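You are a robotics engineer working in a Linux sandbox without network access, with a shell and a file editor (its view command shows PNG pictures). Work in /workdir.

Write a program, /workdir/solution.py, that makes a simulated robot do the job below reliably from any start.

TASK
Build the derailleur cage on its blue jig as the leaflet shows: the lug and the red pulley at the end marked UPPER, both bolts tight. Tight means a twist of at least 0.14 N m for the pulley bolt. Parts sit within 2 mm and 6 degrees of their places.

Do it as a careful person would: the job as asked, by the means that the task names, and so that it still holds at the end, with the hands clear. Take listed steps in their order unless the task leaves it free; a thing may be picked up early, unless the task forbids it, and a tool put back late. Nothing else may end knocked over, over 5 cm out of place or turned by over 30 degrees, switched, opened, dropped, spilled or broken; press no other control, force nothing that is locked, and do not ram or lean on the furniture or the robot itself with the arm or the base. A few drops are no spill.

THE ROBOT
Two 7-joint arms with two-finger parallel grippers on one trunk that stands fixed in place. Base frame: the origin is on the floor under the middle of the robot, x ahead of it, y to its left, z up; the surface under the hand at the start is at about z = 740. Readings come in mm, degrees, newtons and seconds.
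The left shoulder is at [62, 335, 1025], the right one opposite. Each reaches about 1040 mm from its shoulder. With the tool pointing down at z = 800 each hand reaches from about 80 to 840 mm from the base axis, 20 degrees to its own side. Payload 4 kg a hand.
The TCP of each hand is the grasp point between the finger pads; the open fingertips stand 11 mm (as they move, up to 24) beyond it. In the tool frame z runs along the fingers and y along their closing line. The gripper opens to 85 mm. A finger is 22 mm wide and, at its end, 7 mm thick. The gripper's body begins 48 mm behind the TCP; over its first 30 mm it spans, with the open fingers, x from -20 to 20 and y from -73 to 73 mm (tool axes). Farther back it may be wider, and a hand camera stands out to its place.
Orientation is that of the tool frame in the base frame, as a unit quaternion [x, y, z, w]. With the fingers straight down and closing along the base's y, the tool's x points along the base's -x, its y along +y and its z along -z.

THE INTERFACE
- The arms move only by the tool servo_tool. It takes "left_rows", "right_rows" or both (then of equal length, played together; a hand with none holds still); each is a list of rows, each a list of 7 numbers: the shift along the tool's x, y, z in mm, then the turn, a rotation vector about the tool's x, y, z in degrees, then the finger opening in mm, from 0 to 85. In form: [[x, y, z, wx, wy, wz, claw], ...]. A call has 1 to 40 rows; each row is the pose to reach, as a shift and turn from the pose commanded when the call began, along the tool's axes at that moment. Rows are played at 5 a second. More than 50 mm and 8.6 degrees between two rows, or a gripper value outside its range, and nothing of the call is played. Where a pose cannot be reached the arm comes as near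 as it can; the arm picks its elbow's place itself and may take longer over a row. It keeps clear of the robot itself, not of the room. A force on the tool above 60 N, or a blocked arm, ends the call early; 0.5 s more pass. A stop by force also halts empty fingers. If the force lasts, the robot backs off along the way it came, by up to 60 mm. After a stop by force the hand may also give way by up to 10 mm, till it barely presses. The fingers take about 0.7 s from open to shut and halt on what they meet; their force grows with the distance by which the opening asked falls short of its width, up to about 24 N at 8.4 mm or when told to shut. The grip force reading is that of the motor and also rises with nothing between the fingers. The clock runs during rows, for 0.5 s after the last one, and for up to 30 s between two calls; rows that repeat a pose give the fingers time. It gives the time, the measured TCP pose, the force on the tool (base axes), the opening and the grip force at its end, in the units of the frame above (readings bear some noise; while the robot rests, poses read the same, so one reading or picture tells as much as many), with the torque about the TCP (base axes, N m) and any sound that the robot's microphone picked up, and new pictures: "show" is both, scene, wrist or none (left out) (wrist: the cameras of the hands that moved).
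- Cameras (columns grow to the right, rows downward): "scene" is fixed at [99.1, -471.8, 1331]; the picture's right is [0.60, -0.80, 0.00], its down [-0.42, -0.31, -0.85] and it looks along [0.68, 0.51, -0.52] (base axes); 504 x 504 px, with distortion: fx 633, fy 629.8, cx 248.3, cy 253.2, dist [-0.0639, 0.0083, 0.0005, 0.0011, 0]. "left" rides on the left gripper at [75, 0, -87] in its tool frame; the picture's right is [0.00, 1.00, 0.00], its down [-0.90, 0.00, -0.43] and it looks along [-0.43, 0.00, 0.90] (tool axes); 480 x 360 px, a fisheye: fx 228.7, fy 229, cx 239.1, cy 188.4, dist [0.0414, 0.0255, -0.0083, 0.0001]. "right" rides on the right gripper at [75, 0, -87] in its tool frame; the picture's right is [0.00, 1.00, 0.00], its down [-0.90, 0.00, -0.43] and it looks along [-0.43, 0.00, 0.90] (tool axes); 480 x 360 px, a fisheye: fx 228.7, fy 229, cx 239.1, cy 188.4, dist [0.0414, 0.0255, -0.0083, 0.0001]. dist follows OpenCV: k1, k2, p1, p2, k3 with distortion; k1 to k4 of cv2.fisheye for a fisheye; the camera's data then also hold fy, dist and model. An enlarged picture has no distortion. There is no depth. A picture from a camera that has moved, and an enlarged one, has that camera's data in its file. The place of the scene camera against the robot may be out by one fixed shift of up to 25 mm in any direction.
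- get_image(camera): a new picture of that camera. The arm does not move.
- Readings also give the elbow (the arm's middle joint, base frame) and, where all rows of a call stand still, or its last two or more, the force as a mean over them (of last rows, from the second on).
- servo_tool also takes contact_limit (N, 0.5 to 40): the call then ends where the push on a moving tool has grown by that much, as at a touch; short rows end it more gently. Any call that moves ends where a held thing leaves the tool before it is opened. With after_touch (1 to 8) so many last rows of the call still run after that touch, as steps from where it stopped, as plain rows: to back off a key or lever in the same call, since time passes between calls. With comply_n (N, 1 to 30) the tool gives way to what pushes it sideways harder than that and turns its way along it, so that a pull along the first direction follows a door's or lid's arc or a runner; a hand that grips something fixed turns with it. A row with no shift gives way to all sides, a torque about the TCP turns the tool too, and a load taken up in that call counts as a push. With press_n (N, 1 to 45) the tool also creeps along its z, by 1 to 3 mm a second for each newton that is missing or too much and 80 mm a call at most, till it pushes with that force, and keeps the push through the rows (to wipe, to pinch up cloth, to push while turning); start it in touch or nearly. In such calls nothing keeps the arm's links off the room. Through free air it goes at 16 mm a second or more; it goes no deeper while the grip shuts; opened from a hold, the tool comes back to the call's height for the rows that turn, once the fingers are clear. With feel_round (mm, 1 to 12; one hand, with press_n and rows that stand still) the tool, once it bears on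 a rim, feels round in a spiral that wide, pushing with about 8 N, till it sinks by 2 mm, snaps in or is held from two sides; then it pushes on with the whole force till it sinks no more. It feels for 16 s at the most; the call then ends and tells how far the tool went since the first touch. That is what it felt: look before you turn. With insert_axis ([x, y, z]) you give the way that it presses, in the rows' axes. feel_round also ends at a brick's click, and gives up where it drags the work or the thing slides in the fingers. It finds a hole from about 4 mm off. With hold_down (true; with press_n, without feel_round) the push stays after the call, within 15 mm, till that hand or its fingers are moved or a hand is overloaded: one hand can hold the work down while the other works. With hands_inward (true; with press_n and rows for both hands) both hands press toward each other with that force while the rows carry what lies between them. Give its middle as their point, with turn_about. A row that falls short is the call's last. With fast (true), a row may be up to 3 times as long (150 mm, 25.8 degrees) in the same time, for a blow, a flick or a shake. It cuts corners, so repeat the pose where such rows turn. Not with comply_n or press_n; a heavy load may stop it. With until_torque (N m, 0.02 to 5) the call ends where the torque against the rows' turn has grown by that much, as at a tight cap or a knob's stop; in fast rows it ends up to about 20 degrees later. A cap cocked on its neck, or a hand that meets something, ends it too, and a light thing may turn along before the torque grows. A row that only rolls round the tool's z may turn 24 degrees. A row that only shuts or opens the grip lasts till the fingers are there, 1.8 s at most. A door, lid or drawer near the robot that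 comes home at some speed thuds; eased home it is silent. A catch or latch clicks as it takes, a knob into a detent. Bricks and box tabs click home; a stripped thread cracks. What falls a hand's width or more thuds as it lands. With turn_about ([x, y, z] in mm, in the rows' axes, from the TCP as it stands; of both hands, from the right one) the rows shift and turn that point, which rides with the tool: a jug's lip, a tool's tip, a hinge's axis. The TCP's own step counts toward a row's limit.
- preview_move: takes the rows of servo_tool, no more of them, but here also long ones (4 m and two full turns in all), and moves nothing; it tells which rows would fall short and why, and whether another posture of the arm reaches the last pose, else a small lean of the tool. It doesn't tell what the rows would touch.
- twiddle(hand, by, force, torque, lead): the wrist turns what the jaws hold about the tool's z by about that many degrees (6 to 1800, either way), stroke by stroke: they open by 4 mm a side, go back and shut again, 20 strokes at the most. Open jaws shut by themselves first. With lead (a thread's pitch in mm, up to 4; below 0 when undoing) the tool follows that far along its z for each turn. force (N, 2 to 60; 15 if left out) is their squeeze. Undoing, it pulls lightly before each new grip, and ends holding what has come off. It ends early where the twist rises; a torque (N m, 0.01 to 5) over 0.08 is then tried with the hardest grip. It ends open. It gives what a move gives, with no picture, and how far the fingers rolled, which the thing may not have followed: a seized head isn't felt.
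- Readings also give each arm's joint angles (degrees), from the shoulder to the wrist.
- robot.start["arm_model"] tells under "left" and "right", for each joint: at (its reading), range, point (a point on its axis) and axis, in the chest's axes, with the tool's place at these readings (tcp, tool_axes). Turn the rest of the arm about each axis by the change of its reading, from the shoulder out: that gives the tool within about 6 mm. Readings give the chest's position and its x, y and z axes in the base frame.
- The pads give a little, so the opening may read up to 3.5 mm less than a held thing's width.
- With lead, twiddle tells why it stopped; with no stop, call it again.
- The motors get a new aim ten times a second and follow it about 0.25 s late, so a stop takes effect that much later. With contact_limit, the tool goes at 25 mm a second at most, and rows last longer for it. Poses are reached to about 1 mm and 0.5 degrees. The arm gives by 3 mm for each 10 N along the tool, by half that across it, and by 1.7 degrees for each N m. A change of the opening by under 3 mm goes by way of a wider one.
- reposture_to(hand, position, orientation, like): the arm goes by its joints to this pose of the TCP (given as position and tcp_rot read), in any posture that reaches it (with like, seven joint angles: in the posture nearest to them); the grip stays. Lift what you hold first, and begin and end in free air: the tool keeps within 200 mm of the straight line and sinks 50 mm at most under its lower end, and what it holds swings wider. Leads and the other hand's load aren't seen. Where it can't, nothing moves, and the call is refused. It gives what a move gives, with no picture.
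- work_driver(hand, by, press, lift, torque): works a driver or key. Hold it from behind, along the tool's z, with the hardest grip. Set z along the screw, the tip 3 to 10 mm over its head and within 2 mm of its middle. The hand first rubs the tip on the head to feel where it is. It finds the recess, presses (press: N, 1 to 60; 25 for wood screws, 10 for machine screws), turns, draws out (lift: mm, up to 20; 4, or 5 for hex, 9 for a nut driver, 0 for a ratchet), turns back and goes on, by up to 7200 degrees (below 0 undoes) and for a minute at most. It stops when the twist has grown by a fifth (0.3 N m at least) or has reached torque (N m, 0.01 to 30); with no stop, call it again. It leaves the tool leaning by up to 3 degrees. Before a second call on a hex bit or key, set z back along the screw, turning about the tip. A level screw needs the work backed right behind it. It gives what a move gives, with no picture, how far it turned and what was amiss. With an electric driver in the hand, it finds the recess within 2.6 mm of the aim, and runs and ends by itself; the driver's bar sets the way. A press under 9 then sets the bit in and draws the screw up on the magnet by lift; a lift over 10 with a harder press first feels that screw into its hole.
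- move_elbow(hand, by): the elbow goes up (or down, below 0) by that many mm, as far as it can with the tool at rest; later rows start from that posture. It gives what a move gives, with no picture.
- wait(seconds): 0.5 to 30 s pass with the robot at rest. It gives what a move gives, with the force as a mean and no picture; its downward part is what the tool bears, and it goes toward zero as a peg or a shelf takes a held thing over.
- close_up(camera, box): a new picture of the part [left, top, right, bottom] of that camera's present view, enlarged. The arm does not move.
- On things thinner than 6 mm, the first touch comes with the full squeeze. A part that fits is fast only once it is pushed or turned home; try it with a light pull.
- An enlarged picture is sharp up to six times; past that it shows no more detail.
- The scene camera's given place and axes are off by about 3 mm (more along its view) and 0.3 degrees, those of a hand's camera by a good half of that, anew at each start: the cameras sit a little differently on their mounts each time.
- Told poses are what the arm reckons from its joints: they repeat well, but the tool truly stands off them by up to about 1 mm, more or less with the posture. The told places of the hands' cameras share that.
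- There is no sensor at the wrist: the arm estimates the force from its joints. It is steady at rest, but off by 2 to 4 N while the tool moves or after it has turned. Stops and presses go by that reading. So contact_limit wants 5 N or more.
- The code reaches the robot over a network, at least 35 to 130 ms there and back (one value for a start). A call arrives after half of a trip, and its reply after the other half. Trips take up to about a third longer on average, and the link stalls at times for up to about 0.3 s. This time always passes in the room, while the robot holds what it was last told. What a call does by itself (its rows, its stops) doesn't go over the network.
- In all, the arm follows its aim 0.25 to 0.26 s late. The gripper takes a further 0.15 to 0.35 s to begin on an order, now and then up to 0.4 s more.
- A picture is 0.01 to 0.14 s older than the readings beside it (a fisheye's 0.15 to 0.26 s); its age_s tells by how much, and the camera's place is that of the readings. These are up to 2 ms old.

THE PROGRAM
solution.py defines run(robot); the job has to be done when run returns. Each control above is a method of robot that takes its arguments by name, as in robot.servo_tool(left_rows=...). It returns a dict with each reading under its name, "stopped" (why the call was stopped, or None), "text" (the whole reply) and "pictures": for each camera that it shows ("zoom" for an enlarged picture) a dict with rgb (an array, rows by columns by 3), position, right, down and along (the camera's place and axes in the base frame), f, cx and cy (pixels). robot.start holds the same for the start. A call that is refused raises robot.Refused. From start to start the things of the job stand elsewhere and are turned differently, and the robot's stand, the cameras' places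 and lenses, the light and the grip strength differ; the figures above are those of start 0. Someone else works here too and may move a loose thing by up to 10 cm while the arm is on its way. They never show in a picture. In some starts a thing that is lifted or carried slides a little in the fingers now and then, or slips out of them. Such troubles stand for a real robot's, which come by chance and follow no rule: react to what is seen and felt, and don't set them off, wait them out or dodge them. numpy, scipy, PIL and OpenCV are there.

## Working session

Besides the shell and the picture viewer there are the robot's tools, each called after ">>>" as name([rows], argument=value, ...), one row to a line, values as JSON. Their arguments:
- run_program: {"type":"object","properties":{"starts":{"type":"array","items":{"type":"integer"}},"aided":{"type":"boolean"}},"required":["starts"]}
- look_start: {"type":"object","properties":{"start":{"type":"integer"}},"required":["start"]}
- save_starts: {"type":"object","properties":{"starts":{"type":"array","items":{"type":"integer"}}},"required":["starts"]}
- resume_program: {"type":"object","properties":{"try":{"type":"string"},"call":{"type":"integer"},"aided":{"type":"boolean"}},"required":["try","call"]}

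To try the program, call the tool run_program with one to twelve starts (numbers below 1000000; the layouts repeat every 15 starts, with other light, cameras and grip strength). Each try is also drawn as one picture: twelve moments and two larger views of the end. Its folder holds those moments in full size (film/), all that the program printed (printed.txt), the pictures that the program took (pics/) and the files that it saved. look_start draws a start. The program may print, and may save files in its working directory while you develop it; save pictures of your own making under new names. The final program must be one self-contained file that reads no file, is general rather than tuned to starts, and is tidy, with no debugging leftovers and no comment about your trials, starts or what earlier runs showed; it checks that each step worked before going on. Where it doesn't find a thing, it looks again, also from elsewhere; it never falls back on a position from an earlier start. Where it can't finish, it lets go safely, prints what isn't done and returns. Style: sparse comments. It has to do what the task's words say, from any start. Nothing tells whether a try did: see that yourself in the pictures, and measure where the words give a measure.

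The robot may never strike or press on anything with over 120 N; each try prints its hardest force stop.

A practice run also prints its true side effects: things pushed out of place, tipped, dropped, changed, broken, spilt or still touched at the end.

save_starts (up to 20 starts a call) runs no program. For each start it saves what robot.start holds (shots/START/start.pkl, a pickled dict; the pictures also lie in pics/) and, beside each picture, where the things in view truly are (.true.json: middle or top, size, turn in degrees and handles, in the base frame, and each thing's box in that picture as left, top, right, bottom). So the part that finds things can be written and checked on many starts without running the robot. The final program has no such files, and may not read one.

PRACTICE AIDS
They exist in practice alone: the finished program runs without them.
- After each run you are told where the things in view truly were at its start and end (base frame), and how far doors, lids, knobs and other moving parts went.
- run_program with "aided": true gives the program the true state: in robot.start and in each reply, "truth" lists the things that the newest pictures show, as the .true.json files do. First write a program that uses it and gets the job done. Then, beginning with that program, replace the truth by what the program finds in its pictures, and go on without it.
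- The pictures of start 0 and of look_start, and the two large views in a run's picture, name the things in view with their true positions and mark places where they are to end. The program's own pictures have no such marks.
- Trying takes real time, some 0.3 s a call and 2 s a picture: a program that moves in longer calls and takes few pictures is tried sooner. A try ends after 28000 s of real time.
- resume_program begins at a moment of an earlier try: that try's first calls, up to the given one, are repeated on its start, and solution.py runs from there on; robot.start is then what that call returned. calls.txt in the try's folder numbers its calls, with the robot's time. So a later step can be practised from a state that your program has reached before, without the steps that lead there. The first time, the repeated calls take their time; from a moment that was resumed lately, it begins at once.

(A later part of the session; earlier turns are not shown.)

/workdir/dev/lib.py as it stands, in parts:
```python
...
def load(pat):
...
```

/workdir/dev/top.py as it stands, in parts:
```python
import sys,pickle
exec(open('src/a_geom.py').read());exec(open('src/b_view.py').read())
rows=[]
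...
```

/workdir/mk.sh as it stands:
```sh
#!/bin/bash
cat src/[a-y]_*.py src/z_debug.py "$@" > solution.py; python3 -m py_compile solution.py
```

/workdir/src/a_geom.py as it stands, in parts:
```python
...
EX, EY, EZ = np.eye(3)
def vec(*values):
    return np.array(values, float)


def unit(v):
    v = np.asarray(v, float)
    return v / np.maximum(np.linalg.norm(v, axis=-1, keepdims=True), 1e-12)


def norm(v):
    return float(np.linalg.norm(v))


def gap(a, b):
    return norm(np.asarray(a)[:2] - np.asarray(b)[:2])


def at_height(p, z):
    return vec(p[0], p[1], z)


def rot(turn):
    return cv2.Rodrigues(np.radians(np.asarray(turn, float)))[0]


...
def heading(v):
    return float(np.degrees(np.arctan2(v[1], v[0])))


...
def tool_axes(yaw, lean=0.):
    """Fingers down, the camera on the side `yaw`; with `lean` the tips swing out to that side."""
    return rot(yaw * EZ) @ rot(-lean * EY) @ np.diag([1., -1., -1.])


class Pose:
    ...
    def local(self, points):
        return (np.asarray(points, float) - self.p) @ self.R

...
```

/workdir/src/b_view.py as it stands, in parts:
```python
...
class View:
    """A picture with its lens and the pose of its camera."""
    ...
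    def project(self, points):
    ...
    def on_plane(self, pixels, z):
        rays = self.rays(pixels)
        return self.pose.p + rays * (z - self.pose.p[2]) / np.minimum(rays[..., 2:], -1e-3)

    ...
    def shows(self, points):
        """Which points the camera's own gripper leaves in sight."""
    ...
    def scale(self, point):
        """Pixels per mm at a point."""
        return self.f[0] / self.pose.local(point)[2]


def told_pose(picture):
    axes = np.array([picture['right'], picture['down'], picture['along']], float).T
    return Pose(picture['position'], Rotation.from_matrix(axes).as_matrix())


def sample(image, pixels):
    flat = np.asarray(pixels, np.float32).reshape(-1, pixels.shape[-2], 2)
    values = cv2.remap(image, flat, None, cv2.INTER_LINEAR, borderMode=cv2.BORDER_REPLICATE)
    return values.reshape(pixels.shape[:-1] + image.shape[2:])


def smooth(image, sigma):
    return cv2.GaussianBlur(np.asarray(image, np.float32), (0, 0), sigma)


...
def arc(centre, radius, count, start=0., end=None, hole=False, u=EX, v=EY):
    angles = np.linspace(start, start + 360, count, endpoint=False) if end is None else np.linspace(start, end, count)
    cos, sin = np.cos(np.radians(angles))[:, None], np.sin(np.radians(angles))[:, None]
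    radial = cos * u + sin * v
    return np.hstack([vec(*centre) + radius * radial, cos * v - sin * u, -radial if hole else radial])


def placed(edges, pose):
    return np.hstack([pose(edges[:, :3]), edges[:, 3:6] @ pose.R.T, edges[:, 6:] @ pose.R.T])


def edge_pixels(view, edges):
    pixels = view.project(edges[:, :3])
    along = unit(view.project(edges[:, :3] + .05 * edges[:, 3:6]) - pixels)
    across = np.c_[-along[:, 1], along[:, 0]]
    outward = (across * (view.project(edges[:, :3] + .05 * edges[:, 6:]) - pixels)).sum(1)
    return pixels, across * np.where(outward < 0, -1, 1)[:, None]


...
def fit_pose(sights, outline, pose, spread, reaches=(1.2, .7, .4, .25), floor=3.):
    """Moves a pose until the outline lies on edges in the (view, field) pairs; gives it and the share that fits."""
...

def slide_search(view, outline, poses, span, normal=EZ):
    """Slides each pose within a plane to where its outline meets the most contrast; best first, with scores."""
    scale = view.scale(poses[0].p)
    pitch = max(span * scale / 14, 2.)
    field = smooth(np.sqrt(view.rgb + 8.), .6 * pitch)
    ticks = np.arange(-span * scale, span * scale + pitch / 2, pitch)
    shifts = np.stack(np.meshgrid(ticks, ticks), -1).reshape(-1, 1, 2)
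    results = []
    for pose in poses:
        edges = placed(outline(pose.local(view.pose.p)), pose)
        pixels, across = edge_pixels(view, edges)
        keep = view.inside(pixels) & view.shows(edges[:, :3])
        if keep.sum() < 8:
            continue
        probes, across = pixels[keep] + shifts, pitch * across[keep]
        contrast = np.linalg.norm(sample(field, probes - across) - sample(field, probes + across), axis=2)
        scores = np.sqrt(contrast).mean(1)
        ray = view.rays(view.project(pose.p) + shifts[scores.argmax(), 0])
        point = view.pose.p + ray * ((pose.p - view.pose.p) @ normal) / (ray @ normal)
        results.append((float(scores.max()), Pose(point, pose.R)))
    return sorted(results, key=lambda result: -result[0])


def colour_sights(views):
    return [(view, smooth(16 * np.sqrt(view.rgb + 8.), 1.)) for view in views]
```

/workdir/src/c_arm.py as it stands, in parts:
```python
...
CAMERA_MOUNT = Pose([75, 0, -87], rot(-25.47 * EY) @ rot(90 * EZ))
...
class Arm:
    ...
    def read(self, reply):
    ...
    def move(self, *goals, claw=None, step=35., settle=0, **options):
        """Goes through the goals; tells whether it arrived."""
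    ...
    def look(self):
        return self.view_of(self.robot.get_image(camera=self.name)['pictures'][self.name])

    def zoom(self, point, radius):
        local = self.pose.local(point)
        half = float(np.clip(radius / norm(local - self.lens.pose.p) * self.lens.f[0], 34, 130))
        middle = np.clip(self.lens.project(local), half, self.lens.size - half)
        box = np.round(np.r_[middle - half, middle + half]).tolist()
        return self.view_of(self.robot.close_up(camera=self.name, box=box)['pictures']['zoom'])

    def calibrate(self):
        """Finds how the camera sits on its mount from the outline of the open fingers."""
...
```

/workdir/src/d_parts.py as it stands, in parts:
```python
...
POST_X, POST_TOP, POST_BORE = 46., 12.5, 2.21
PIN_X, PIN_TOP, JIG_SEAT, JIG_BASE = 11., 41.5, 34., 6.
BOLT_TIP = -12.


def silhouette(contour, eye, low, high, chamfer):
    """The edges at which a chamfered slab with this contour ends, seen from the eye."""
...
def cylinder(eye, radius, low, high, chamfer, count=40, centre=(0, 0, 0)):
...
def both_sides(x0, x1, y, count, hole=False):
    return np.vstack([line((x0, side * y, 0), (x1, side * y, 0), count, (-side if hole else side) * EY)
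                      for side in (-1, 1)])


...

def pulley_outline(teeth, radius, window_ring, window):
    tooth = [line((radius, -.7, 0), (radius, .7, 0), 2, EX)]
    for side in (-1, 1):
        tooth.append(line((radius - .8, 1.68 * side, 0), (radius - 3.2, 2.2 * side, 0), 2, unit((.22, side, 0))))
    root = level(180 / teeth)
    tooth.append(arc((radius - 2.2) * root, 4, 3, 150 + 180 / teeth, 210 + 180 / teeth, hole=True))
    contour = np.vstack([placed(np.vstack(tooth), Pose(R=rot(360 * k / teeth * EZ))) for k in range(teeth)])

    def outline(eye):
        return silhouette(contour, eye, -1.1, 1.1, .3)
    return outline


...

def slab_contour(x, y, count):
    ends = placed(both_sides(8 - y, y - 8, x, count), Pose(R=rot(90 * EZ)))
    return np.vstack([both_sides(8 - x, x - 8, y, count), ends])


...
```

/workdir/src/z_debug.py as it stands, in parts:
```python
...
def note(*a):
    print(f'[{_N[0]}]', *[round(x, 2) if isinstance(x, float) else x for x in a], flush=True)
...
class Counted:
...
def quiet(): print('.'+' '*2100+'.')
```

View /workdir/pics/a.png

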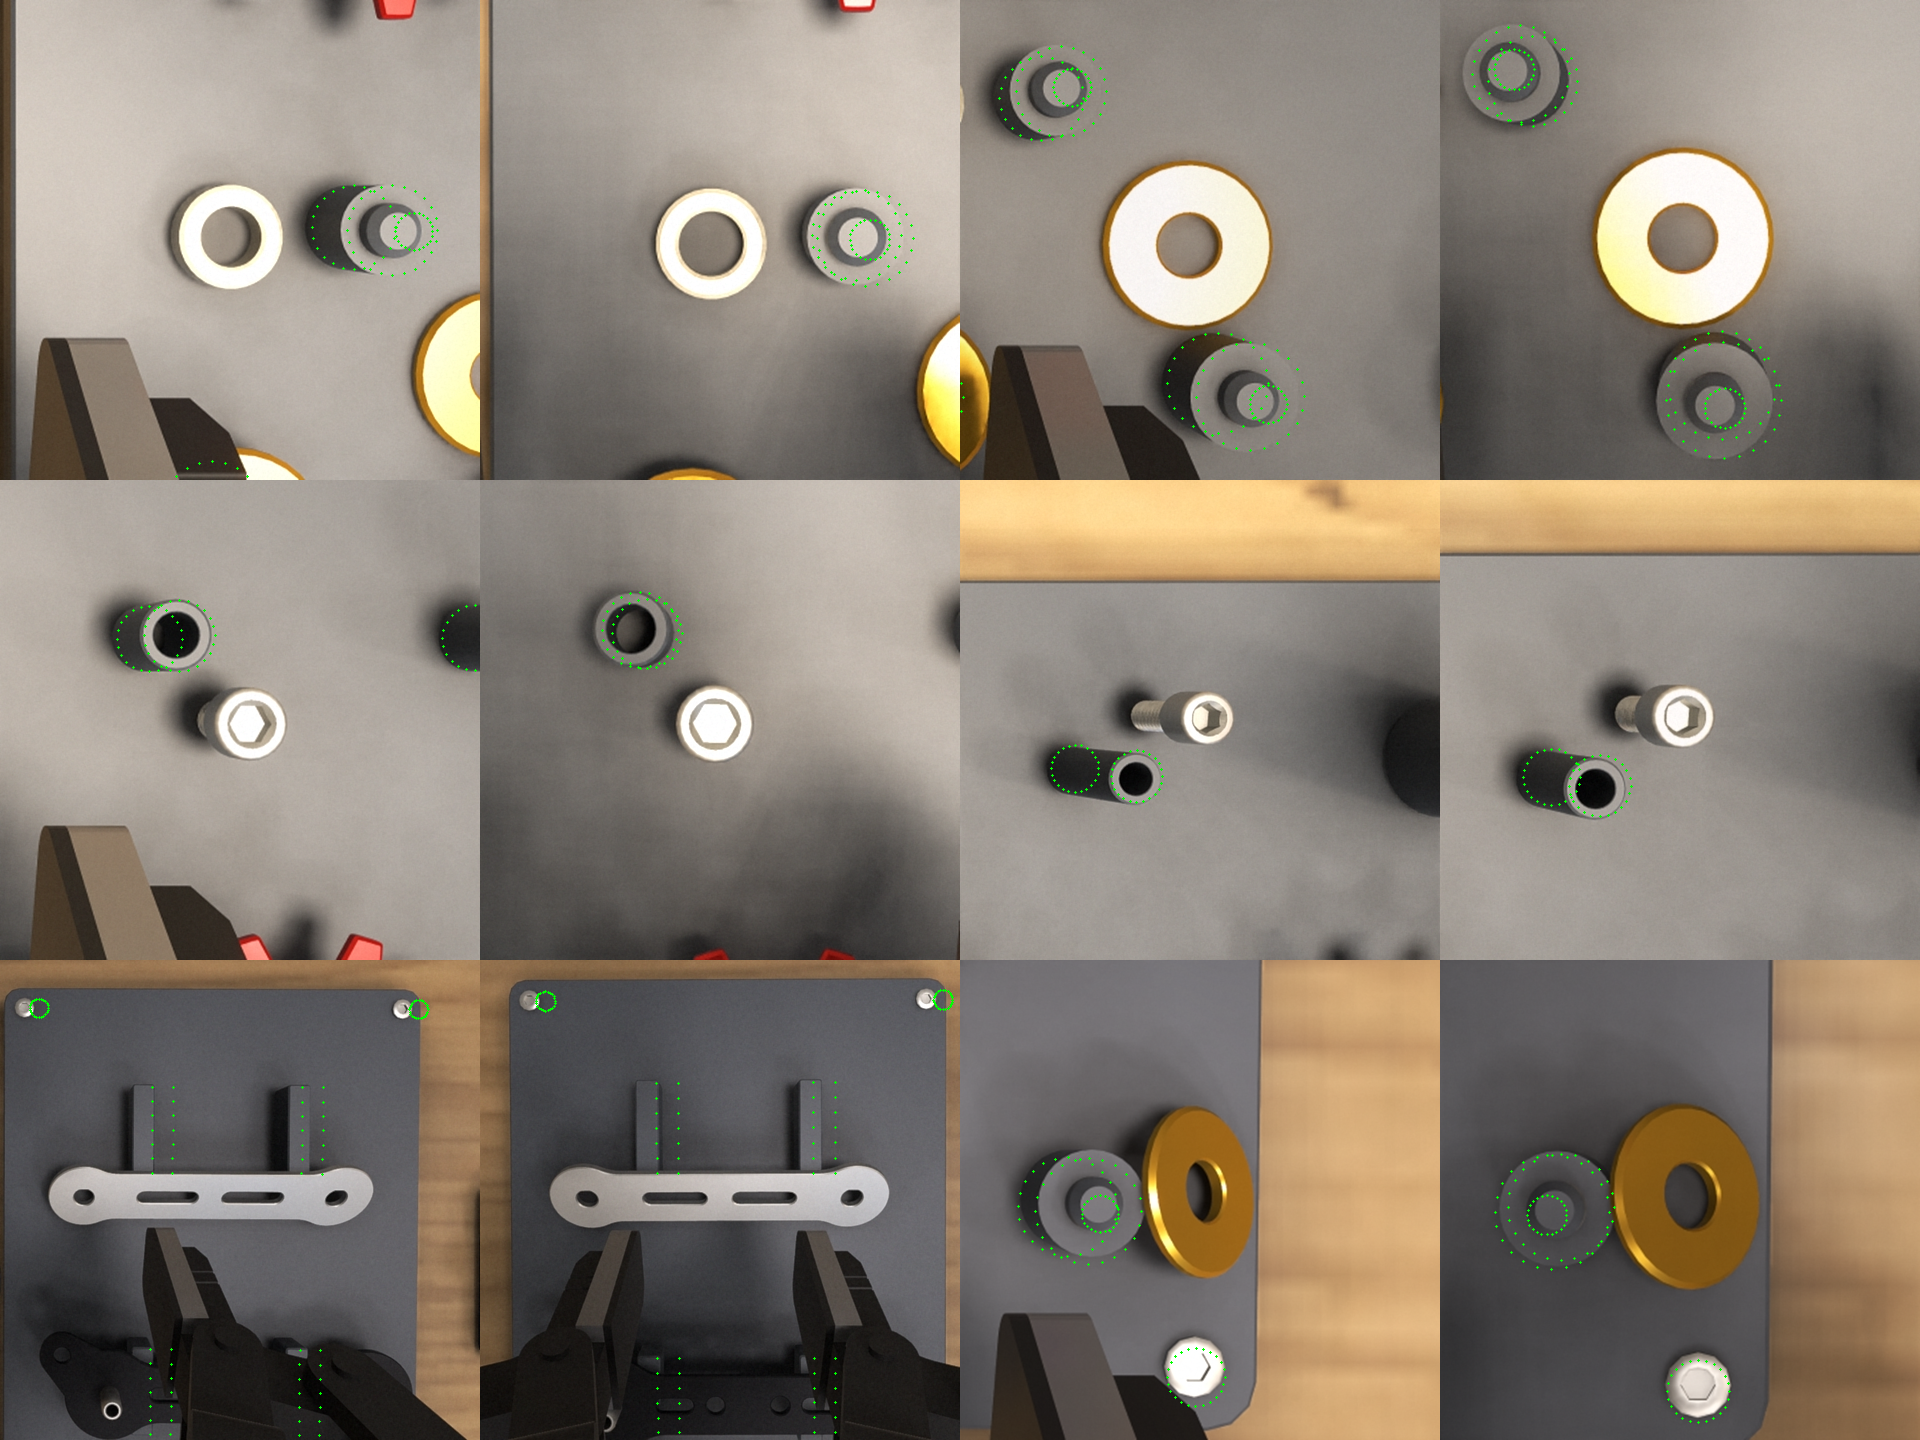

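```bash
cd /workdir; python3 - <<'E'
import re
s=open('src/b_view.py').read()
s=s.replace('''        return self.f[0] / self.pose.local(point)[2]
''','''        return self.f[0] / self.pose.local(point)[2]

    def from_above(self, centre, half, pitch):
        """The picture turned to look straight down, `pitch` mm a pixel at the centre, and which pixels it holds."""
        size = np.round(2 * np.ones(2) * half / pitch).astype(int)
        offset = (centre - self.pose.p) / pitch
        lens = dict(f=-offset[2], cx=size[0] // 2 - offset[0], cy=size[1] // 2 + offset[1])
        top = View(dict(lens, rgb=np.zeros(size[::-1])), Pose(self.pose.p, np.diag([1., -1., -1.])))
        points = top.on_plane(np.dstack(np.meshgrid(*map(np.arange, size))), centre[2])
        pixels = self.project(points)
        top.rgb = sample(self.rgb, pixels)
        clear = cv2.resize(self.shows(points[::4, ::4]).astype(np.float32), tuple(map(int, size)))
        return top, self.inside(pixels, 3) & (clear > .99)
''')
i=s.index('def slide_search');j=s.index('def colour_sights')
s=s[:i]+'''def edge_directions(rgb, sigma, floor):
    """The edges of a picture as doubled angles: near unit length where the contrast exceeds the floor."""
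    soft = smooth(16 * np.sqrt(rgb + np.float32(8)), sigma)
    dx, dy = (cv2.Sobel(soft, cv2.CV_32F, *order, scale=sigma / 8) for order in ((1, 0), (0, 1)))
    xx, yy, xy = (dx * dx).sum(2), (dy * dy).sum(2), (dx * dy).sum(2)
    field = smooth(np.dstack([xx - yy, 2 * xy, xx + yy]), .7 * sigma)
    return field[..., :2] / (field[..., 2:] + floor ** 2)


def template(view, outline, pose):
    """The pixels of the outline that are in sight, and their doubled angles."""
    edges = placed(outline(pose.local(view.pose.p)), pose)
    pixels, across = edge_pixels(view, edges)
    keep = view.inside(pixels) & view.shows(edges[:, :3])
    x, y = across[keep].T
    return pixels[keep], np.c_[x * x - y * y, 2 * x * y]


def slide_search(view, outline, poses, span, floor=5.):
    """Slides each pose on its level to where the picture's edges agree best; best first, with scores up to 1."""
    scale = view.scale(poses[0].p)
    pitch = max(span * scale / 16, 1.)
    field = edge_directions(view.rgb, max(.6 * pitch, .8), floor)
    ticks = np.arange(-span * scale, span * scale + pitch / 2, pitch)
    shifts = np.stack(np.meshgrid(ticks, ticks), -1).reshape(-1, 1, 2)
    results = []
    for pose in poses:
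        pixels, angles = template(view, outline, pose)
        if len(pixels) < 8:
            results.append((0., pose))
            continue
        scores = np.einsum('spk,pk->s', sample(field, pixels + shifts), angles) / len(pixels)
        point = view.on_plane(view.project(pose.p) + shifts[scores.argmax(), 0], pose.p[2])
        results.append((float(scores.max()), Pose(point, pose.R)))
    return results


def best_of(scored):
    return max(scored, key=lambda entry: entry[0])


def sightings(view, outline, attitudes, z, pitch, floor, least):
    """Scans a whole picture for an outline in any of these attitudes; gives scores and poses on the level z."""
    corners = view.on_plane(view.size * [[0, 0], [0, 1], [1, 0], [1, 1]], z)
    low, high = corners.min(0), corners.max(0)
    top, held = view.from_above((low + high) / 2, np.minimum(high - low, 600)[:2] / 2, pitch)
    field = edge_directions(top.rgb, .9, floor) * held[..., None]
    best, which = np.zeros(held.shape, np.float32), np.zeros(held.shape, int)
    for index, R in enumerate(attitudes):
        pose = Pose((low + high) / 2, R)
        pixels, angles = template(top, outline, pose)
        cells = np.round(pixels - top.project(pose.p)).astype(int)
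        reach = abs(cells).max()
        kernel = np.zeros((2 * reach + 1, 2 * reach + 1, 2), np.float32)
        np.add.at(kernel, (cells[:, 1] + reach, cells[:, 0] + reach), angles / len(cells))
        score = sum(cv2.filter2D(field[..., k], -1, kernel[..., k], borderType=cv2.BORDER_CONSTANT) for k in (0, 1))
        which[score > best] = index
        best = np.maximum(best, score)
    peaks = (best > least) & (best == cv2.dilate(best, np.ones((15, 15), np.uint8)))
    return [(float(best[row, column]), Pose(top.on_plane((column, row), z), attitudes[which[row, column]]))
            for row, column in np.argwhere(peaks)]


def crossing(eyes, points):
    """The place nearest to the lines from these eyes through these points, and how far they miss it."""
    squashes = [np.eye(3) - np.outer(ray, ray) for ray in unit(np.subtract(points, eyes))]
    place = np.linalg.lstsq(sum(squashes), sum(s @ eye for s, eye in zip(squashes, eyes)), rcond=None)[0]
    return place, max(norm(s @ (place - eye)) for s, eye in zip(squashes, eyes))


'''+s[j:]
s=s.replace("best first, with scores up to 1","gives each with its score, up to 1")
open('src/b_view.py','w').write(s)

s=open('src/d_parts.py').read()
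i=s.index('def slab_contour')
s=s[:i]+'''def slab_contour(half_length, half_width, count):
    ends = placed(both_sides(8 - half_width, half_width - 8, half_length, count), Pose(R=rot(90 * EZ)))
    return np.vstack([both_sides(8 - half_length, half_length - 8, half_width, count), ends])


def jig_base_outline(eye):
    return silhouette(slab_contour(*JIG_HALF, 16), eye, 0, JIG_BASE, .5)


def tray_outline(eye):
    return silhouette(slab_contour(*TRAY_HALF, 20), eye, 0, TRAY_TOP, .5)


def jig_top_outline(eye):
    edges = []
    for side in (-1, 1):
        edges += [arc((side * POST_X, 0, JIG_SEAT), 11, 30), arc((side * PIN_X, 0, PIN_TOP), 1.65, 16),
                  cylinder(eye, 3, JIG_SEAT, PIN_TOP - 3, 0, 20, vec(side * PIN_X, 0, 0))]
    return np.vstack(edges)


class Solid:
    """A box, grown by a radius in its own x and y."""

    def __init__(self, pose, half, radius=0.):
        self.pose, self.half, self.radius = pose, vec(*half), radius

    def moved(self, pose):
        return Solid(pose @ self.pose, self.half, self.radius)

    def distance(self, points):
        x, y, z = np.moveaxis(abs(self.pose.local(points)) - self.half, -1, 0)
        return corner_distance(corner_distance(x, y) - self.radius, z)


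def corner_distance(a, b):
    return np.where((a > 0) & (b > 0), np.sqrt(a * a + b * b), np.maximum(a, b))


def disc(x, y, radius, low, high):
    return Solid(Pose((x, y, (low + high) / 2)), (0, 0, (high - low) / 2), radius)


def clearance(solids, points, enough=30.):
    """The distance from each point to the nearest solid, as far as it matters."""
    points = np.asarray(points, float)
    low, high = points.reshape(-1, 3).min(0), points.reshape(-1, 3).max(0)
    nearest = np.full(points.shape[:-1], enough)
    for solid in solids:
        if solid.distance((low + high) / 2) < norm(high - low) / 2 + enough:
            nearest = np.minimum(nearest, solid.distance(points))
    return nearest


def turned(period, step):
    return [rot(yaw * EZ) for yaw in np.arange(0, period - 1e-6, step)]


def tipped(tilts, step=30):
    return [rot(yaw * EZ) @ rot(tilt * EY) for tilt in tilts for yaw in range(0, 360, step)]


class Kind:
    """A sort of part. `under` is how far below its middle the fingertips may reach."""

    def __init__(self, name, outline, solids, width, under, resting, leaning=(), teeth=0):
        self.name, self.outline, self.solids, self.teeth = name, outline, solids, teeth
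        self.width, self.under, self.resting, self.leaning = width, under, resting, list(leaning)
        self.hull = np.vstack([solid.pose(arc(solid.half * (0, 0, side), solid.radius, 16)[:, :3])
                               for solid in solids for side in (-1, 1)])
        self.reach, self.foot = np.linalg.norm(self.hull, axis=1).max(), -self.hull[:, 2].min()
        self.is_plate = self.reach > 50
        self.contrast = 2.5 if self.is_plate else 5.


def pulley(name, teeth, radius):
    return Kind(name, pulley_outline(teeth, radius), [disc(0, 0, radius, -1.1, 1.1), disc(0, 0, 9, -2.5, 2.5)],
                2 * radius, 8, turned(360 / teeth, 60 / teeth), teeth=teeth)


def plate_solids(boss):
    return [Solid(Pose(), (POST_X, 10, 1.5))] + [disc(x, 0, boss, -1.5, 1.5) for x in (-POST_X, POST_X)]


SHIELD = Kind('dust shield', shield_outline, [disc(0, 0, 10, -.85, .85)], 20, 2.8, [np.eye(3)], tipped((25, 45, 65)))
BUSH = Kind('bush', bush_outline, [disc(0, 0, 6, -2.5, 2.5)], 12, 4, [np.eye(3)], tipped((40, 90)))
BOLT = Kind('bolt', bolt_outline, [disc(0, 0, 4, -3, 3), disc(0, 0, 2, BOLT_TIP, -3)], 8, 5.5, [np.eye(3)],
            tipped((25, 55)) + tipped((85,), 15))
RED, PURPLE = pulley('red pulley', 11, 24.5), pulley('purple pulley', 13, 28.5)
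OUTER = Kind('outer plate', outer_outline, plate_solids(16) + [disc(62.8, -14.1, 8, -1.5, 1.5)]
             + [disc(x, 0, 3, 1.5, POST_TOP) for x in (-POST_X, POST_X)], 20, 7, turned(360, 4))
INNER = Kind('inner plate', inner_outline, plate_solids(13), 20, 4, turned(180, 4),
             [R @ rot(35 * EX) for R in turned(360, 4)])


class Part:
    def __init__(self, kind, pose):
        self.kind, self.pose = kind, pose

    @property
    def solids(self):
        return [solid.moved(self.pose) for solid in self.kind.solids]

    @property
    def bottom(self):
        return self.pose(self.kind.hull)[:, 2].min()


'''
s=s.replace("def pulley_outline(teeth, radius, window_ring, window):","def pulley_outline(teeth, radius):")
s=s.replace("BOLT_TIP = -12.\n","JIG_HALF, PIN_LINE = (75., 35.), -8.\nTRAY_HALF, TRAY_TOP, TRAY_REST = (100., 80.), 8., 20.\nBOLT_TIP = -12.\n")
open('src/d_parts.py','w').write(s)
E
cat > src/e_bench.py <<'E'
# ---------------------------------------------------------------- the jig, the trays and what stands around

TABLE = 740.
DRIVER_TUBE, TUBE_TOP, DRIVER_LENGTH = (70., -48.), 53.5, 135.5
PARTS_TRAY = [*(disc(-72, y, 5.6, 0, TRAY_REST) for y in (-57, -19, 19, 57)),
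              *(disc(-38, y, 5, 0, TRAY_REST) for y in (-40, 40)),
              *(disc(10, y, 9, 0, TRAY_REST) for y in (-38, 40)),
              *(disc(68, y, 4, 0, 23) for y in (15, 55)), disc(*DRIVER_TUBE, 10, 0, TUBE_TOP)]
PLATE_TRAY = [Solid(Pose((x, y, 0)), (half, 3.8, TRAY_REST)) for x, half in ((-50, 20), (45, 15.5)) for y in (-27, 27)]


class Trouble(Exception):
    pass


def cool_patches(view, centre, half, excess):
    """Outlines of the large areas that are bluer than the wood, each with whether it is brighter too."""
    top, held = view.from_above(centre, half, 2.)
    if held.mean() < .05:
        return []
    rgb = smooth(top.rgb, .8) + 10
    coolness = np.log(rgb[..., 2] / rgb[..., 0])
    mask = held & (coolness > np.percentile(coolness[held], 25) + excess)
    wood = np.median(rgb[..., 2][held & ~mask])
    filled = np.zeros(mask.shape, np.uint8)
    cv2.drawContours(filled, outer_contours(mask), -1, 1, -1)
    patches = []
    for contour in outer_contours(cv2.morphologyEx(filled, cv2.MORPH_OPEN, np.ones((13, 13), np.uint8))):
        inside = cv2.drawContours(np.zeros_like(filled), [contour], -1, 1, -1) > 0
        patches.append((top.on_plane(contour[:, 0], centre[2])[:, :2].astype(np.float32),
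                        np.median(rgb[..., 0][inside]) > 1.75 * wood))
    return patches


def outer_contours(mask):
    return cv2.findContours(mask.astype(np.uint8), cv2.RETR_EXTERNAL, cv2.CHAIN_APPROX_NONE)[0]


def rectangle(patch):
    middle, sides, yaw = cv2.minAreaRect(patch)
    return Pose((*middle, TABLE), rot((yaw + 90 * (sides[1] > sides[0])) * EZ)), vec(max(sides), min(sides)) / 2


def slabs(views, centre, window, half, excesses):
    """Rough poses of the rectangles of that size."""
    found = []
    for view in views:
        for excess in excesses:
            for patch, _ in cool_patches(view, centre, window, excess):
                pose, size = rectangle(patch)
                found.append((norm(size - half), pose))
    poses = []
    for error, pose in sorted(found, key=lambda entry: entry[0]):
        if error < 11 and all(gap(pose.p, other.p) > 30 for other in poses):
            poses.append(pose)
    return poses


def fit_slab(views, outline, pose):
    return fit_pose(colour_sights(views), outline, pose, (9, 9, .01, .01, .01, 5), (6, 4, 2, 1.2), 8.)


def brightness(views, points):
    values = [sample(view.rgb, view.project(points))[view.shows(points)] for view in views]
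    return float(np.vstack([*values, np.zeros((1, 3))]).mean())


def labelled_end_first(views, base):
    """The jig's frame, on the line of its pins: seen from the side of the labels, UPPER (x) is on the left."""
    labels = np.array([(x * side, y, JIG_BASE) for side in (-1, 1) for x in range(32, 62, 2) for y in range(19, 29)])
    frames = [base, base @ Pose(R=rot(180 * EZ))]
    return max(frames, key=lambda frame: brightness(views, frame(labels))) @ Pose(PIN_LINE * EY)


def leaflet_solid(patch, toward):
    """The standing card whose foot is the edge of the patch that faces a point."""
    hull = cv2.approxPolyDP(cv2.convexHull(patch), 4, True)[:, 0]
    corners = np.c_[hull, np.full(len(hull), TABLE)]
    a, b = max(zip(corners, np.roll(corners, -1, 0)), key=lambda edge: np.cross(edge[1] - toward, edge[0] - toward)[2])
    frame = Pose((a + b) / 2, rot(heading(b - a) * EZ) @ rot(-20 * EX))
    return Solid(frame @ Pose((0, 75, 140)), (norm(b - a) / 2 + 6, 77, 146))


class Bench:
    """What is known to stand where."""

    def __init__(self, jig, plate_tray, parts_tray, views):
        self.jig, self.plate_tray, self.parts_tray = jig, plate_tray, parts_tray
        self.slabs = [Solid(jig @ Pose(-PIN_LINE * EY), (*JIG_HALF, JIG_BASE)),
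                      Solid(plate_tray, (*TRAY_HALF, TRAY_TOP)), Solid(parts_tray, (*TRAY_HALF, TRAY_TOP))]
        on_jig = [Solid(Pose(), (17, 7.5, JIG_SEAT))] + [disc(x, 0, 11, 0, JIG_SEAT) for x in (-POST_X, POST_X)]
        self.fixed = self.slabs + [Solid(Pose(jig.p - 50 * EZ), (2000, 2000, 50))]
        for frame, solids in ((jig, on_jig), (plate_tray, PLATE_TRAY), (parts_tray, PARTS_TRAY)):
            self.fixed += [solid.moved(frame) for solid in solids]
        self.driver = [disc(*DRIVER_TUBE, 16, TRAY_TOP + 60, TRAY_TOP + DRIVER_LENGTH).moved(parts_tray)]
        self.loose, self.fitted = [], []
        for view in views:
            self.add_neighbours(view)

    def add_neighbours(self, view):
        own = np.array([slab.pose.p + 10 * EZ for slab in self.slabs])
        for patch, bright in cool_patches(view, self.jig.p + 100 * EX, vec(250, 480), .25):
            pose, half = rectangle(patch)
            solid = leaflet_solid(patch, self.jig.p) if bright else Solid(pose, (*half, 120))
            if solid.distance(own).min() > 40:
                self.fixed.append(solid)

    def solids(self, without=None):
        parts = [part for part in self.loose + self.fitted if part is not without]
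        return self.fixed + self.driver + [solid for part in parts for solid in part.solids]

    def floor_at(self, point):
        return TABLE + max([0.] + [slab.half[2] for slab in self.slabs if slab.distance(at_height(point, TABLE)) < 0])


E
cat > dev/t1.py <<'E'
exec(open('dev/lib.py').read())
import time
D=load('023*');ims=[]
for r in sorted({d['run'] for d in D}):
    S=[d for d in D if d['run']==r];J=[d for d in S if d['tag']=='truth'][0]['J']
    over=[d['views'][0] for d in S if d['tag']=='over'];t=time.time()
    js=slabs(over,vec(640,0,746),vec(300,550),JIG_HALF,(1.,1.15,1.3))
    js=[fit_slab(over,jig_base_outline,p) for p in js];print(r,[(p.p-J,round(p.yaw,1),round(s,2)) for p,s in js])
    jig=labelled_end_first(over,js[0][0])
    ts=[fit_slab(over,tray_outline,p) for p in slabs(over,jig.p+6*EZ,vec(250,400),TRAY_HALF,(.3,.45))]
    print('  ',jig.p-J,jig.yaw,[(p.p-J,round(p.yaw,1),round(s,2)) for p,s in ts],time.time()-t)
    ts=sorted([p for p,s in ts],key=lambda p:-p.p[1])
    sv=[d['views'][0] for d in S if d['tag']=='survey']
    B=Bench(jig,ts[0],ts[1],over+sv)
    for s in B.fixed[22:]:print('     ',s.pose([0,-s.half[1],-140])-J if s.half[2]>130 else s.pose.p-J,s.half,round(s.pose.yaw,1))
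E
python3 dev/t1.py
```

```text
023_start1 [(array([ 10.31,   2.49, -10.  ]), 89.9, 0.92)]
   [ 18.31   2.48 -10.  ] 89.94143359143726 [(array([ 20.47, 188.05, -10.  ]), -180.0, 0.98), (array([  18.8, -183.1,  -10. ]), 179.8, 0.95)] 0.6748371124267578
      [ 348.31 -429.52  -10.  ] [ 30.  18. 120.] 90.0
      [   7.31 -350.52  -10.  ] [ 85.  19. 120.] 180.0
      [212.43   1.5   -9.32] [219.01  77.   146.  ] -90.5
      [ 249.31 -462.52  -10.  ] [ 43.  13. 120.] 180.0
      [  10.31 -400.52  -10.  ] [ 94.  75. 120.] 180.0
      [207.43   4.49  -9.32] [218.  77. 146.] -90.3
      [209.43  -2.53  -9.32] [217.  77. 146.] -89.7
      [ 286.31 -463.52  -10.  ] [ 80.  12. 120.] 180.0
      [   0.31 -402.52  -10.  ] [ 88.  73. 120.] 180.0
      [208.43   3.48  -9.32] [221.  77. 146.] -90.0
023_start11 [(array([  9.94,  -0.08, -10.  ]), 90.2, 0.94)]
   [ 17.94  -0.06 -10.  ] 90.16243722907106 [(array([  19.9 , -185.26,  -10.  ]), -179.8, 0.97), (array([ 19.3 , 185.91, -10.  ]), -180.0, 0.97)] 0.6497302055358887
      [ 324.94 -422.06  -10.  ] [ 56.  41. 120.] 90.0
      [   7.94 -362.06  -10.  ] [ 86.  26. 120.] 180.0
      [170.09  23.64  -9.32] [206.57  77.   146.  ] -80.8
      [ 228.82 -453.18   -9.32] [ 21.03  77.   146.  ] -176.2
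      [  23.94 -403.06  -10.  ] [104.  75. 120.] 180.0
      [168.09  28.64  -9.32] [203.61  77.   146.  ] -80.7
      [169.09  20.65  -9.32] [201.47  77.   146.  ] -80.9
      [ 288.94 -467.06  -10.  ] [ 77.  11. 120.] 180.0
      [   1.94 -405.06  -10.  ] [ 88.  73. 120.] 180.0
      [169.09  26.64  -9.32] [207.72  77.   146.  ] -80.6
023_start13 [(array([  8.75,   0.23, -10.  ]), 89.9, 0.95)]
   [ 16.75   0.21 -10.  ] 89.85910273653973 [(array([  18.2, -184.7,  -10. ]), 180.0, 0.97)] 0.6358449459075928Traceback (most recent call last):
  File "/workdir/dev/t1.py", line 14, in <module>
    B=Bench(jig,ts[0],ts[1],over+sv)
                      ~~^^^
IndexError: list index out of range
```

```bash
cd /workdir; python3 - <<'E'
s=open('src/e_bench.py').read()
s=s.replace('''    patches = []
    for contour in outer_contours(cv2.morphologyEx(filled, cv2.MORPH_OPEN, np.ones((13, 13), np.uint8))):
        inside = cv2.drawContours(np.zeros_like(filled), [contour], -1, 1, -1) > 0
        patches.append((top.on_plane(contour[:, 0], centre[2])[:, :2].astype(np.float32),
''','''    patches, neck = [], np.ones((15, 15), np.uint8)
    for core in outer_contours(cv2.erode(filled, neck)):
        inside = cv2.dilate(cv2.drawContours(np.zeros_like(filled), [core], -1, 1, -1), neck) > 0
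        patches.append((top.on_plane(outer_contours(inside)[0][:, 0], centre[2])[:, :2].astype(np.float32),
''')
s=s.replace(" @ Pose(PIN_LINE * EY)","").replace("jig @ Pose(-PIN_LINE * EY)","jig").replace("The jig's frame, on the line of its pins: seen","The jig's frame: seen")
open('src/e_bench.py','w').write(s)
s=open('src/d_parts.py').read()
s=s.replace("JIG_HALF, PIN_LINE = (75., 35.), -8.","JIG_HALF = (75., 35.)")
open('src/d_parts.py','w').write(s)
s=open('dev/t1.py').read()
s=s.replace("    for s in B.fixed[22:]:","    zs=[v for d in S if d['tag']=='survey' for v in d['views'][1:]];a=fit_pose(colour_sights(zs),jig_base_outline,jig,(5,5,3,.01,.01,2),(3,2,1,.6));b=fit_pose(colour_sights(zs),jig_top_outline,jig,(5,5,3,.01,.01,2),(3,2,1,.6));print('   base',a[0].p-J,a[1],'top',b[0].p-J,b[1])\n    for s in B.fixed[22:]:")
open('dev/t1.py','w').write(s)
E
python3 dev/t1.py
```

```text
023_start1 [(array([ 10.32,   2.49, -10.  ]), 89.9, 0.92)]
   [ 10.32   2.49 -10.  ] 89.93076012060305 [(array([ 20.47, 188.06, -10.  ]), -180.0, 0.98), (array([  18.78, -183.14,  -10.  ]), 179.8, 0.94)] 0.501856803894043
   base [ 9.64  2.49 -9.5 ] 0.678391959798995 top [ 9.56  1.16 -9.13] 0.5627376425855514
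      [ 344.32 -432.51  -10.  ] [ 23.  14. 120.] 90.0
      [   8.32 -350.51  -10.  ] [ 84.  19. 120.] 180.0
      [212.44   1.51  -9.32] [219.01  77.   146.  ] -90.5
      [ 249.32 -462.51  -10.  ] [ 43.  13. 120.] 180.0
      [  10.32 -400.51  -10.  ] [ 94.  75. 120.] 180.0
      [207.44   4.5   -9.32] [218.  77. 146.] -90.3
      [209.44  -1.52  -9.32] [218.  77. 146.] -89.7
      [ 282.32 -463.51  -10.  ] [ 76.  12. 120.] 180.0
      [   0.32 -402.51  -10.  ] [ 88.  73. 120.] 180.0
      [207.44   4.5   -9.32] [220.  77. 146.] -90.3
023_start11 [(array([  9.94,  -0.08, -10.  ]), 90.2, 0.94)]
   [  9.94  -0.08 -10.  ] 90.16243722907106 [(array([  19.91, -185.26,  -10.  ]), -179.8, 0.97), (array([ 19.29, 185.93, -10.  ]), -180.0, 0.97)] 0.6289713382720947
   base [ 8.96 -1.6  -7.12] 0.9137055837563451 top [  8.73  -0.49 -10.15] 0.8555133079847909
      [ 322.94 -428.08  -10.  ] [ 50.  35. 120.] 90.0
      [   7.94 -361.08  -10.  ] [ 86.  25. 120.] 180.0
      [173.09   3.62  -9.32] [186.35  77.   146.  ] -80.7
      [ 228.82 -453.2    -9.32] [ 21.03  77.   146.  ] -176.2
      [  23.94 -404.08  -10.  ] [104.  74. 120.] 180.0
      [167.09  34.62  -9.32] [197.53  77.   146.  ] -80.7
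      [169.09  20.62  -9.32] [201.47  77.   146.  ] -80.9
      [ 284.94 -467.08  -10.  ] [ 73.  11. 120.] 180.0
      [   1.94 -405.08  -10.  ] [ 88.  73. 120.] 180.0
      [169.09  25.61  -9.32] [206.73  77.   146.  ] -80.5
023_start13 [(array([  8.75,   0.23, -10.  ]), 89.9, 0.95)]
   [  8.75   0.23 -10.  ] 89.85910273653973 [(array([  18.19, -184.71,  -10.  ]), 180.0, 0.97), (array([ 17.9 , 184.69, -10.  ]), -179.9, 0.97)] 0.4974853992462158
   base [ 8.34 -1.75 -7.31] 0.8934010152284264 top [ 8.15 -0.95 -9.53] 0.8854961832061069
      [ 285.75 -446.77  -10.  ] [ 47.  31. 120.] 0.0
      [   6.75 -384.77  -10.  ] [ 86.  51. 120.] 180.0
      [  32.75 -402.77  -10.  ] [112.  75. 120.] 180.0
      [344.75 382.23 -10.  ] [ 16.  12. 120.] 90.0
      [165.91  24.84  -9.32] [203.31  77.   146.  ] -78.0
      [ 282.75 -466.77  -10.  ] [ 74.  11. 120.] 180.0
      [   1.75 -404.77  -10.  ] [ 89.  73. 120.] 180.0
023_start2 [(array([ 11.17,   2.33, -10.  ]), 89.6, 0.76)]
   [ 11.17   2.33 -10.  ] 89.59737029983731 [(array([  19.02, -183.63,  -10.  ]), 179.8, 0.92), (array([ 19.96, 187.48, -10.  ]), -180.0, 0.89)] 0.5103230476379395
   base [ 9.6   2.49 -9.78] 0.6030150753768844 top [  9.1    1.25 -10.18] 0.55
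      [ 345.17 -387.67  -10.  ] [ 24.  14. 120.] 90.0
      [208.29  -0.66  -9.32] [219.  77. 146.] -90.3
      [ 259.17 -464.67  -10.  ] [ 48.  11. 120.] 180.0
      [  13.17 -401.67  -10.  ] [ 94.  74. 120.] 180.0
      [210.29   6.34  -9.32] [216.  77. 146.] -90.3
      [344.17 418.33 -10.  ] [ 24.  15. 120.] 90.0
      [206.29  -6.68  -9.32] [215.  77. 146.] -89.7
      [ 285.17 -464.67  -10.  ] [ 74.  11. 120.] 180.0
      [   2.17 -402.67  -10.  ] [ 89.  73. 120.] 180.0
      [209.29   2.33  -9.32] [216.  77. 146.] -90.0
023_start4 [(array([ 10.47,   1.87, -10.  ]), 89.7, 0.98)]
   [ 10.47   1.87 -10.  ] 89.72354331646369 [(array([  19.46, -185.58,  -10.  ]), 179.8, 0.88), (array([ 20.82, 187.01, -10.  ]), 179.8, 0.97)] 0.4823758602142334
   base [  8.76   1.78 -10.82] 0.7551020408163265 top [  8.68   0.1  -10.33] 0.7653846153846153
      [ 326.47 -407.13  -10.  ] [ 69.  32. 120.] 90.0
      [   7.47 -356.13  -10.  ] [ 85.  24. 120.] 180.0
      [190.6  -54.    -9.32] [176.42  77.   146.  ] -94.0
      [ 228.47 -454.25   -9.32] [ 24.  77. 146.] 180.0
      [  21.47 -402.13  -10.  ] [103.  74. 120.] 180.0
      [197.6   30.03  -9.32] [176.66  77.   146.  ] -95.0
      [336.59 293.87  -9.32] [ 20.  77. 146.] -90.0
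      [327.47 374.87 -10.  ] [ 45.  31. 120.] 90.0
      [193.6  -18.    -9.32] [218.53  77.   146.  ] -94.0
      [ 284.47 -465.13  -10.  ] [ 74.  11. 120.] 180.0
      [   1.47 -404.13  -10.  ] [ 89.  72. 120.] 180.0
      [191.6  -17.    -9.32] [213.54  77.   146.  ] -94.1
023_start6 [(array([ 10.59,   3.56, -10.  ]), 89.8, 0.93)]
   [ 10.59   3.56 -10.  ] 89.7845195601634 [(array([ 20.6 , 188.67, -10.  ]), -0.0, 0.86), (array([  19.8 , -183.23,  -10.  ]), -179.9, 0.97)] 0.48261260986328125
   base [  9.19   3.4  -10.74] 0.745 top [  8.94   1.42 -10.16] 0.8160919540229885
      [ 316.59 -362.44  -10.  ] [ 54.  42. 120.] 90.0
      [192.71  61.56  -9.32] [150.  77. 146.] -90.0
      [208.59 291.68  -9.32] [ 20.  77. 146.] 0.0
      [ 236.59 -463.44  -10.  ] [ 26.  11. 120.] 180.0
      [  22.59 -400.44  -10.  ] [102.  74. 120.] 180.0
      [272.7  193.73 -10.  ] [278.63  81.09 120.  ] 88.0
      [191.71 127.57  -9.32] [218.  77. 146.] -90.3
      [345.59 397.68  -9.32] [ 19.  77. 146.] 0.0
      [ 283.59 -463.44  -10.  ] [ 75.  11. 120.] 180.0
      [   1.59 -401.44  -10.  ] [ 89.  73. 120.] 180.0
      [193.71 116.55  -9.32] [205.  77. 146.] -89.7
023_start7 [(array([  7.2 ,   1.97, -10.  ]), 90.0, 0.95)]
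   [  7.2    1.97 -10.  ] 90.03235525992889 [(array([  17.16, -183.57,  -10.  ]), -179.9, 0.96), (array([ 15.65, 186.38, -10.  ]), 0.1, 1.0)] 0.5128870010375977
   base [  6.82   1.98 -10.6 ] 0.6180904522613065 top [  6.13   0.3  -10.34] 0.5961538461538461
      [ 317.2  -423.03  -10.  ] [ 53.  38. 120.] 90.0
      [   3.2  -356.03  -10.  ] [ 86.  26. 120.] 180.0
      [160.34  86.67  -9.32] [195.55  77.   146.  ] -80.6
      [ 227.2  -464.03  -10.  ] [ 16.  12. 120.] 180.0
      [  22.2  -401.03  -10.  ] [103.  75. 120.] 180.0
      [244.2  153.97 -10.  ] [258. 111. 120.] 90.0
      [162.34  82.66  -9.32] [205.74  77.   146.  ] -80.5
      [ 283.2  -464.03  -10.  ] [ 72.  12. 120.] 180.0
      [   3.2  -403.03  -10.  ] [ 88.  73. 120.] 180.0
      [164.34  83.65  -9.32] [198.84  77.   146.  ] -80.1
023_start8 [(array([  9.19,   3.15, -10.  ]), 89.3, 0.85)]
   [  9.19   3.15 -10.  ] 89.29139104083296 [(array([  17.95, -182.17,  -10.  ]), 179.9, 0.95), (array([ 17.23, 188.1 , -10.  ]), 179.8, 0.92)] 0.4857931137084961
   base [  7.29   2.43 -11.73] 0.6212121212121212 top [ 8.03  1.95 -9.29] 0.6138996138996139
      [ 274.77 -428.82  -10.  ] [ 68.89  53.85 120.  ] 111.8
      [  32.19 -355.85  -10.  ] [ 59.  23. 120.] 180.0
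      [156.31 -43.82  -9.32] [ 65.01  77.   146.  ] -91.0
      [  33.19 -400.85  -10.  ] [112.  74. 120.] 180.0
      [ -89.11 -262.07   -9.32] [ 34.64  77.   146.  ] 114.8
      [167.31 122.22  -9.32] [213.15  77.   146.  ] -92.2
      [-129.81 -296.97   -9.32] [ 17.  77. 146.] 180.0
      [162.31 107.21  -9.32] [220.11  77.   146.  ] -91.9
      [344.19 404.15 -10.  ] [ 17.  13. 120.] 90.0
      [ 300.19 -463.85  -10.  ] [ 57.  11. 120.] 180.0
      [   1.19 -401.85  -10.  ] [ 88.  73. 120.] 180.0
      [164.31 132.22  -9.32] [181.14  77.   146.  ] -92.3
```

```bash
cd /workdir; python3 - <<'E'
s=open('src/e_bench.py').read()
s=s.replace('''+ excess)
    wood = np.median(rgb[..., 2][held & ~mask])
''','''+ excess)
    mask &= (rgb[..., 0] < 255) | (rgb[..., 2] > 230)
    wood = np.median(rgb[..., 0][held & ~mask])
''').replace("> 1.75 * wood))","< .7 * wood))").replace("whether it is brighter too","whether it is darker too")
i=s.index('def leaflet_solid');j=s.index('class Bench')
s=s[:i]+'''def neighbour_solids(patch, dark, toward):
    """A long edge that faces the work is the foot of a standing card; another dark patch is a tray of tall things."""
    hull = cv2.approxPolyDP(cv2.convexHull(patch), 4, True)[:, 0]
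    corners = np.c_[hull, np.full(len(hull), TABLE)]
    a, b = max(zip(corners, np.roll(corners, -1, 0)), key=lambda edge: np.cross(edge[1] - toward, edge[0] - toward)[2])
    if norm(b - a) > 250:
        frame = Pose((a + b) / 2, rot(heading(b - a) * EZ) @ rot(-20 * EX))
        return [Solid(frame @ Pose((0, 75, 140)), (norm(b - a) / 2 + 8, 75, 146))]
    pose, half = rectangle(patch)
    return [Solid(pose, (*half, 120))] if dark else []


'''+s[j:]
s=s.replace('''        for patch, bright in cool_patches(view, self.jig.p + 100 * EX, vec(250, 480), .25):
            pose, half = rectangle(patch)
            solid = leaflet_solid(patch, self.jig.p) if bright else Solid(pose, (*half, 120))
            if solid.distance(own).min() > 40:
                self.fixed.append(solid)
''','''        for patch, dark in cool_patches(view, self.jig.p + 100 * EX, vec(250, 480), .25):
            self.fixed += [solid for solid in neighbour_solids(patch, dark, self.jig.p) if solid.distance(own).min() > 70]
''')
open('src/e_bench.py','w').write(s)
E
cat > dev/e14.py <<'E'
def run(robot):
    robot=Counted(robot)
    L=Arm(robot,'left');R=Arm(robot,'right')
    L.calibrate();R.calibrate()
    T={}
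    def tr():
        for t in robot.truth:T[(t['name'],round(t['centre'][0]/4),round(t['centre'][1]/4))]=t
    tr();over=[]
    for A in (L,R):
        A.move(Pose([520,200*A.side,1010],tool_axes(0,30)),settle=2);over.append(A.look());tr();note(A.joints)
    keep('over',views=over)
    js=[fit_slab(over,jig_base_outline,p) for p in slabs(over,vec(640,0,746),vec(300,550),JIG_HALF,(1.,1.15,1.3))]
    jig=labelled_end_first(over,js[0][0]);J=jig.p-[8,0,0];note(jig.p,jig.yaw,len(js))
    def park(A):A.move(Pose([400,360*A.side,1000],tool_axes(0)))
    def survey(A,c,small):
        S=[]
        for o in ((-70,0),(-70,-130*A.side)):
            Rr=tool_axes(0,25);A.move(Pose(c+[*o,290]-Rr@CAMERA_MOUNT.p,Rr),settle=2);note(A.joints)
            S.append([A.zoom(c,170 if small else 125)]+[A.zoom(c+[x,y,0],75) for x in (-115,0,115) for y in (-115,0,115) if small])
        keep('survey',stations=S,full=A.look());tr()
    park(R);survey(L,J+[18,185,10],False);park(L)
    survey(R,J+[48,-170,10],True)
    keep('truth',things=list(T.values()),J=J)
    quiet()
E
./mk.sh dev/e14.py
```

```text
(no output)
```

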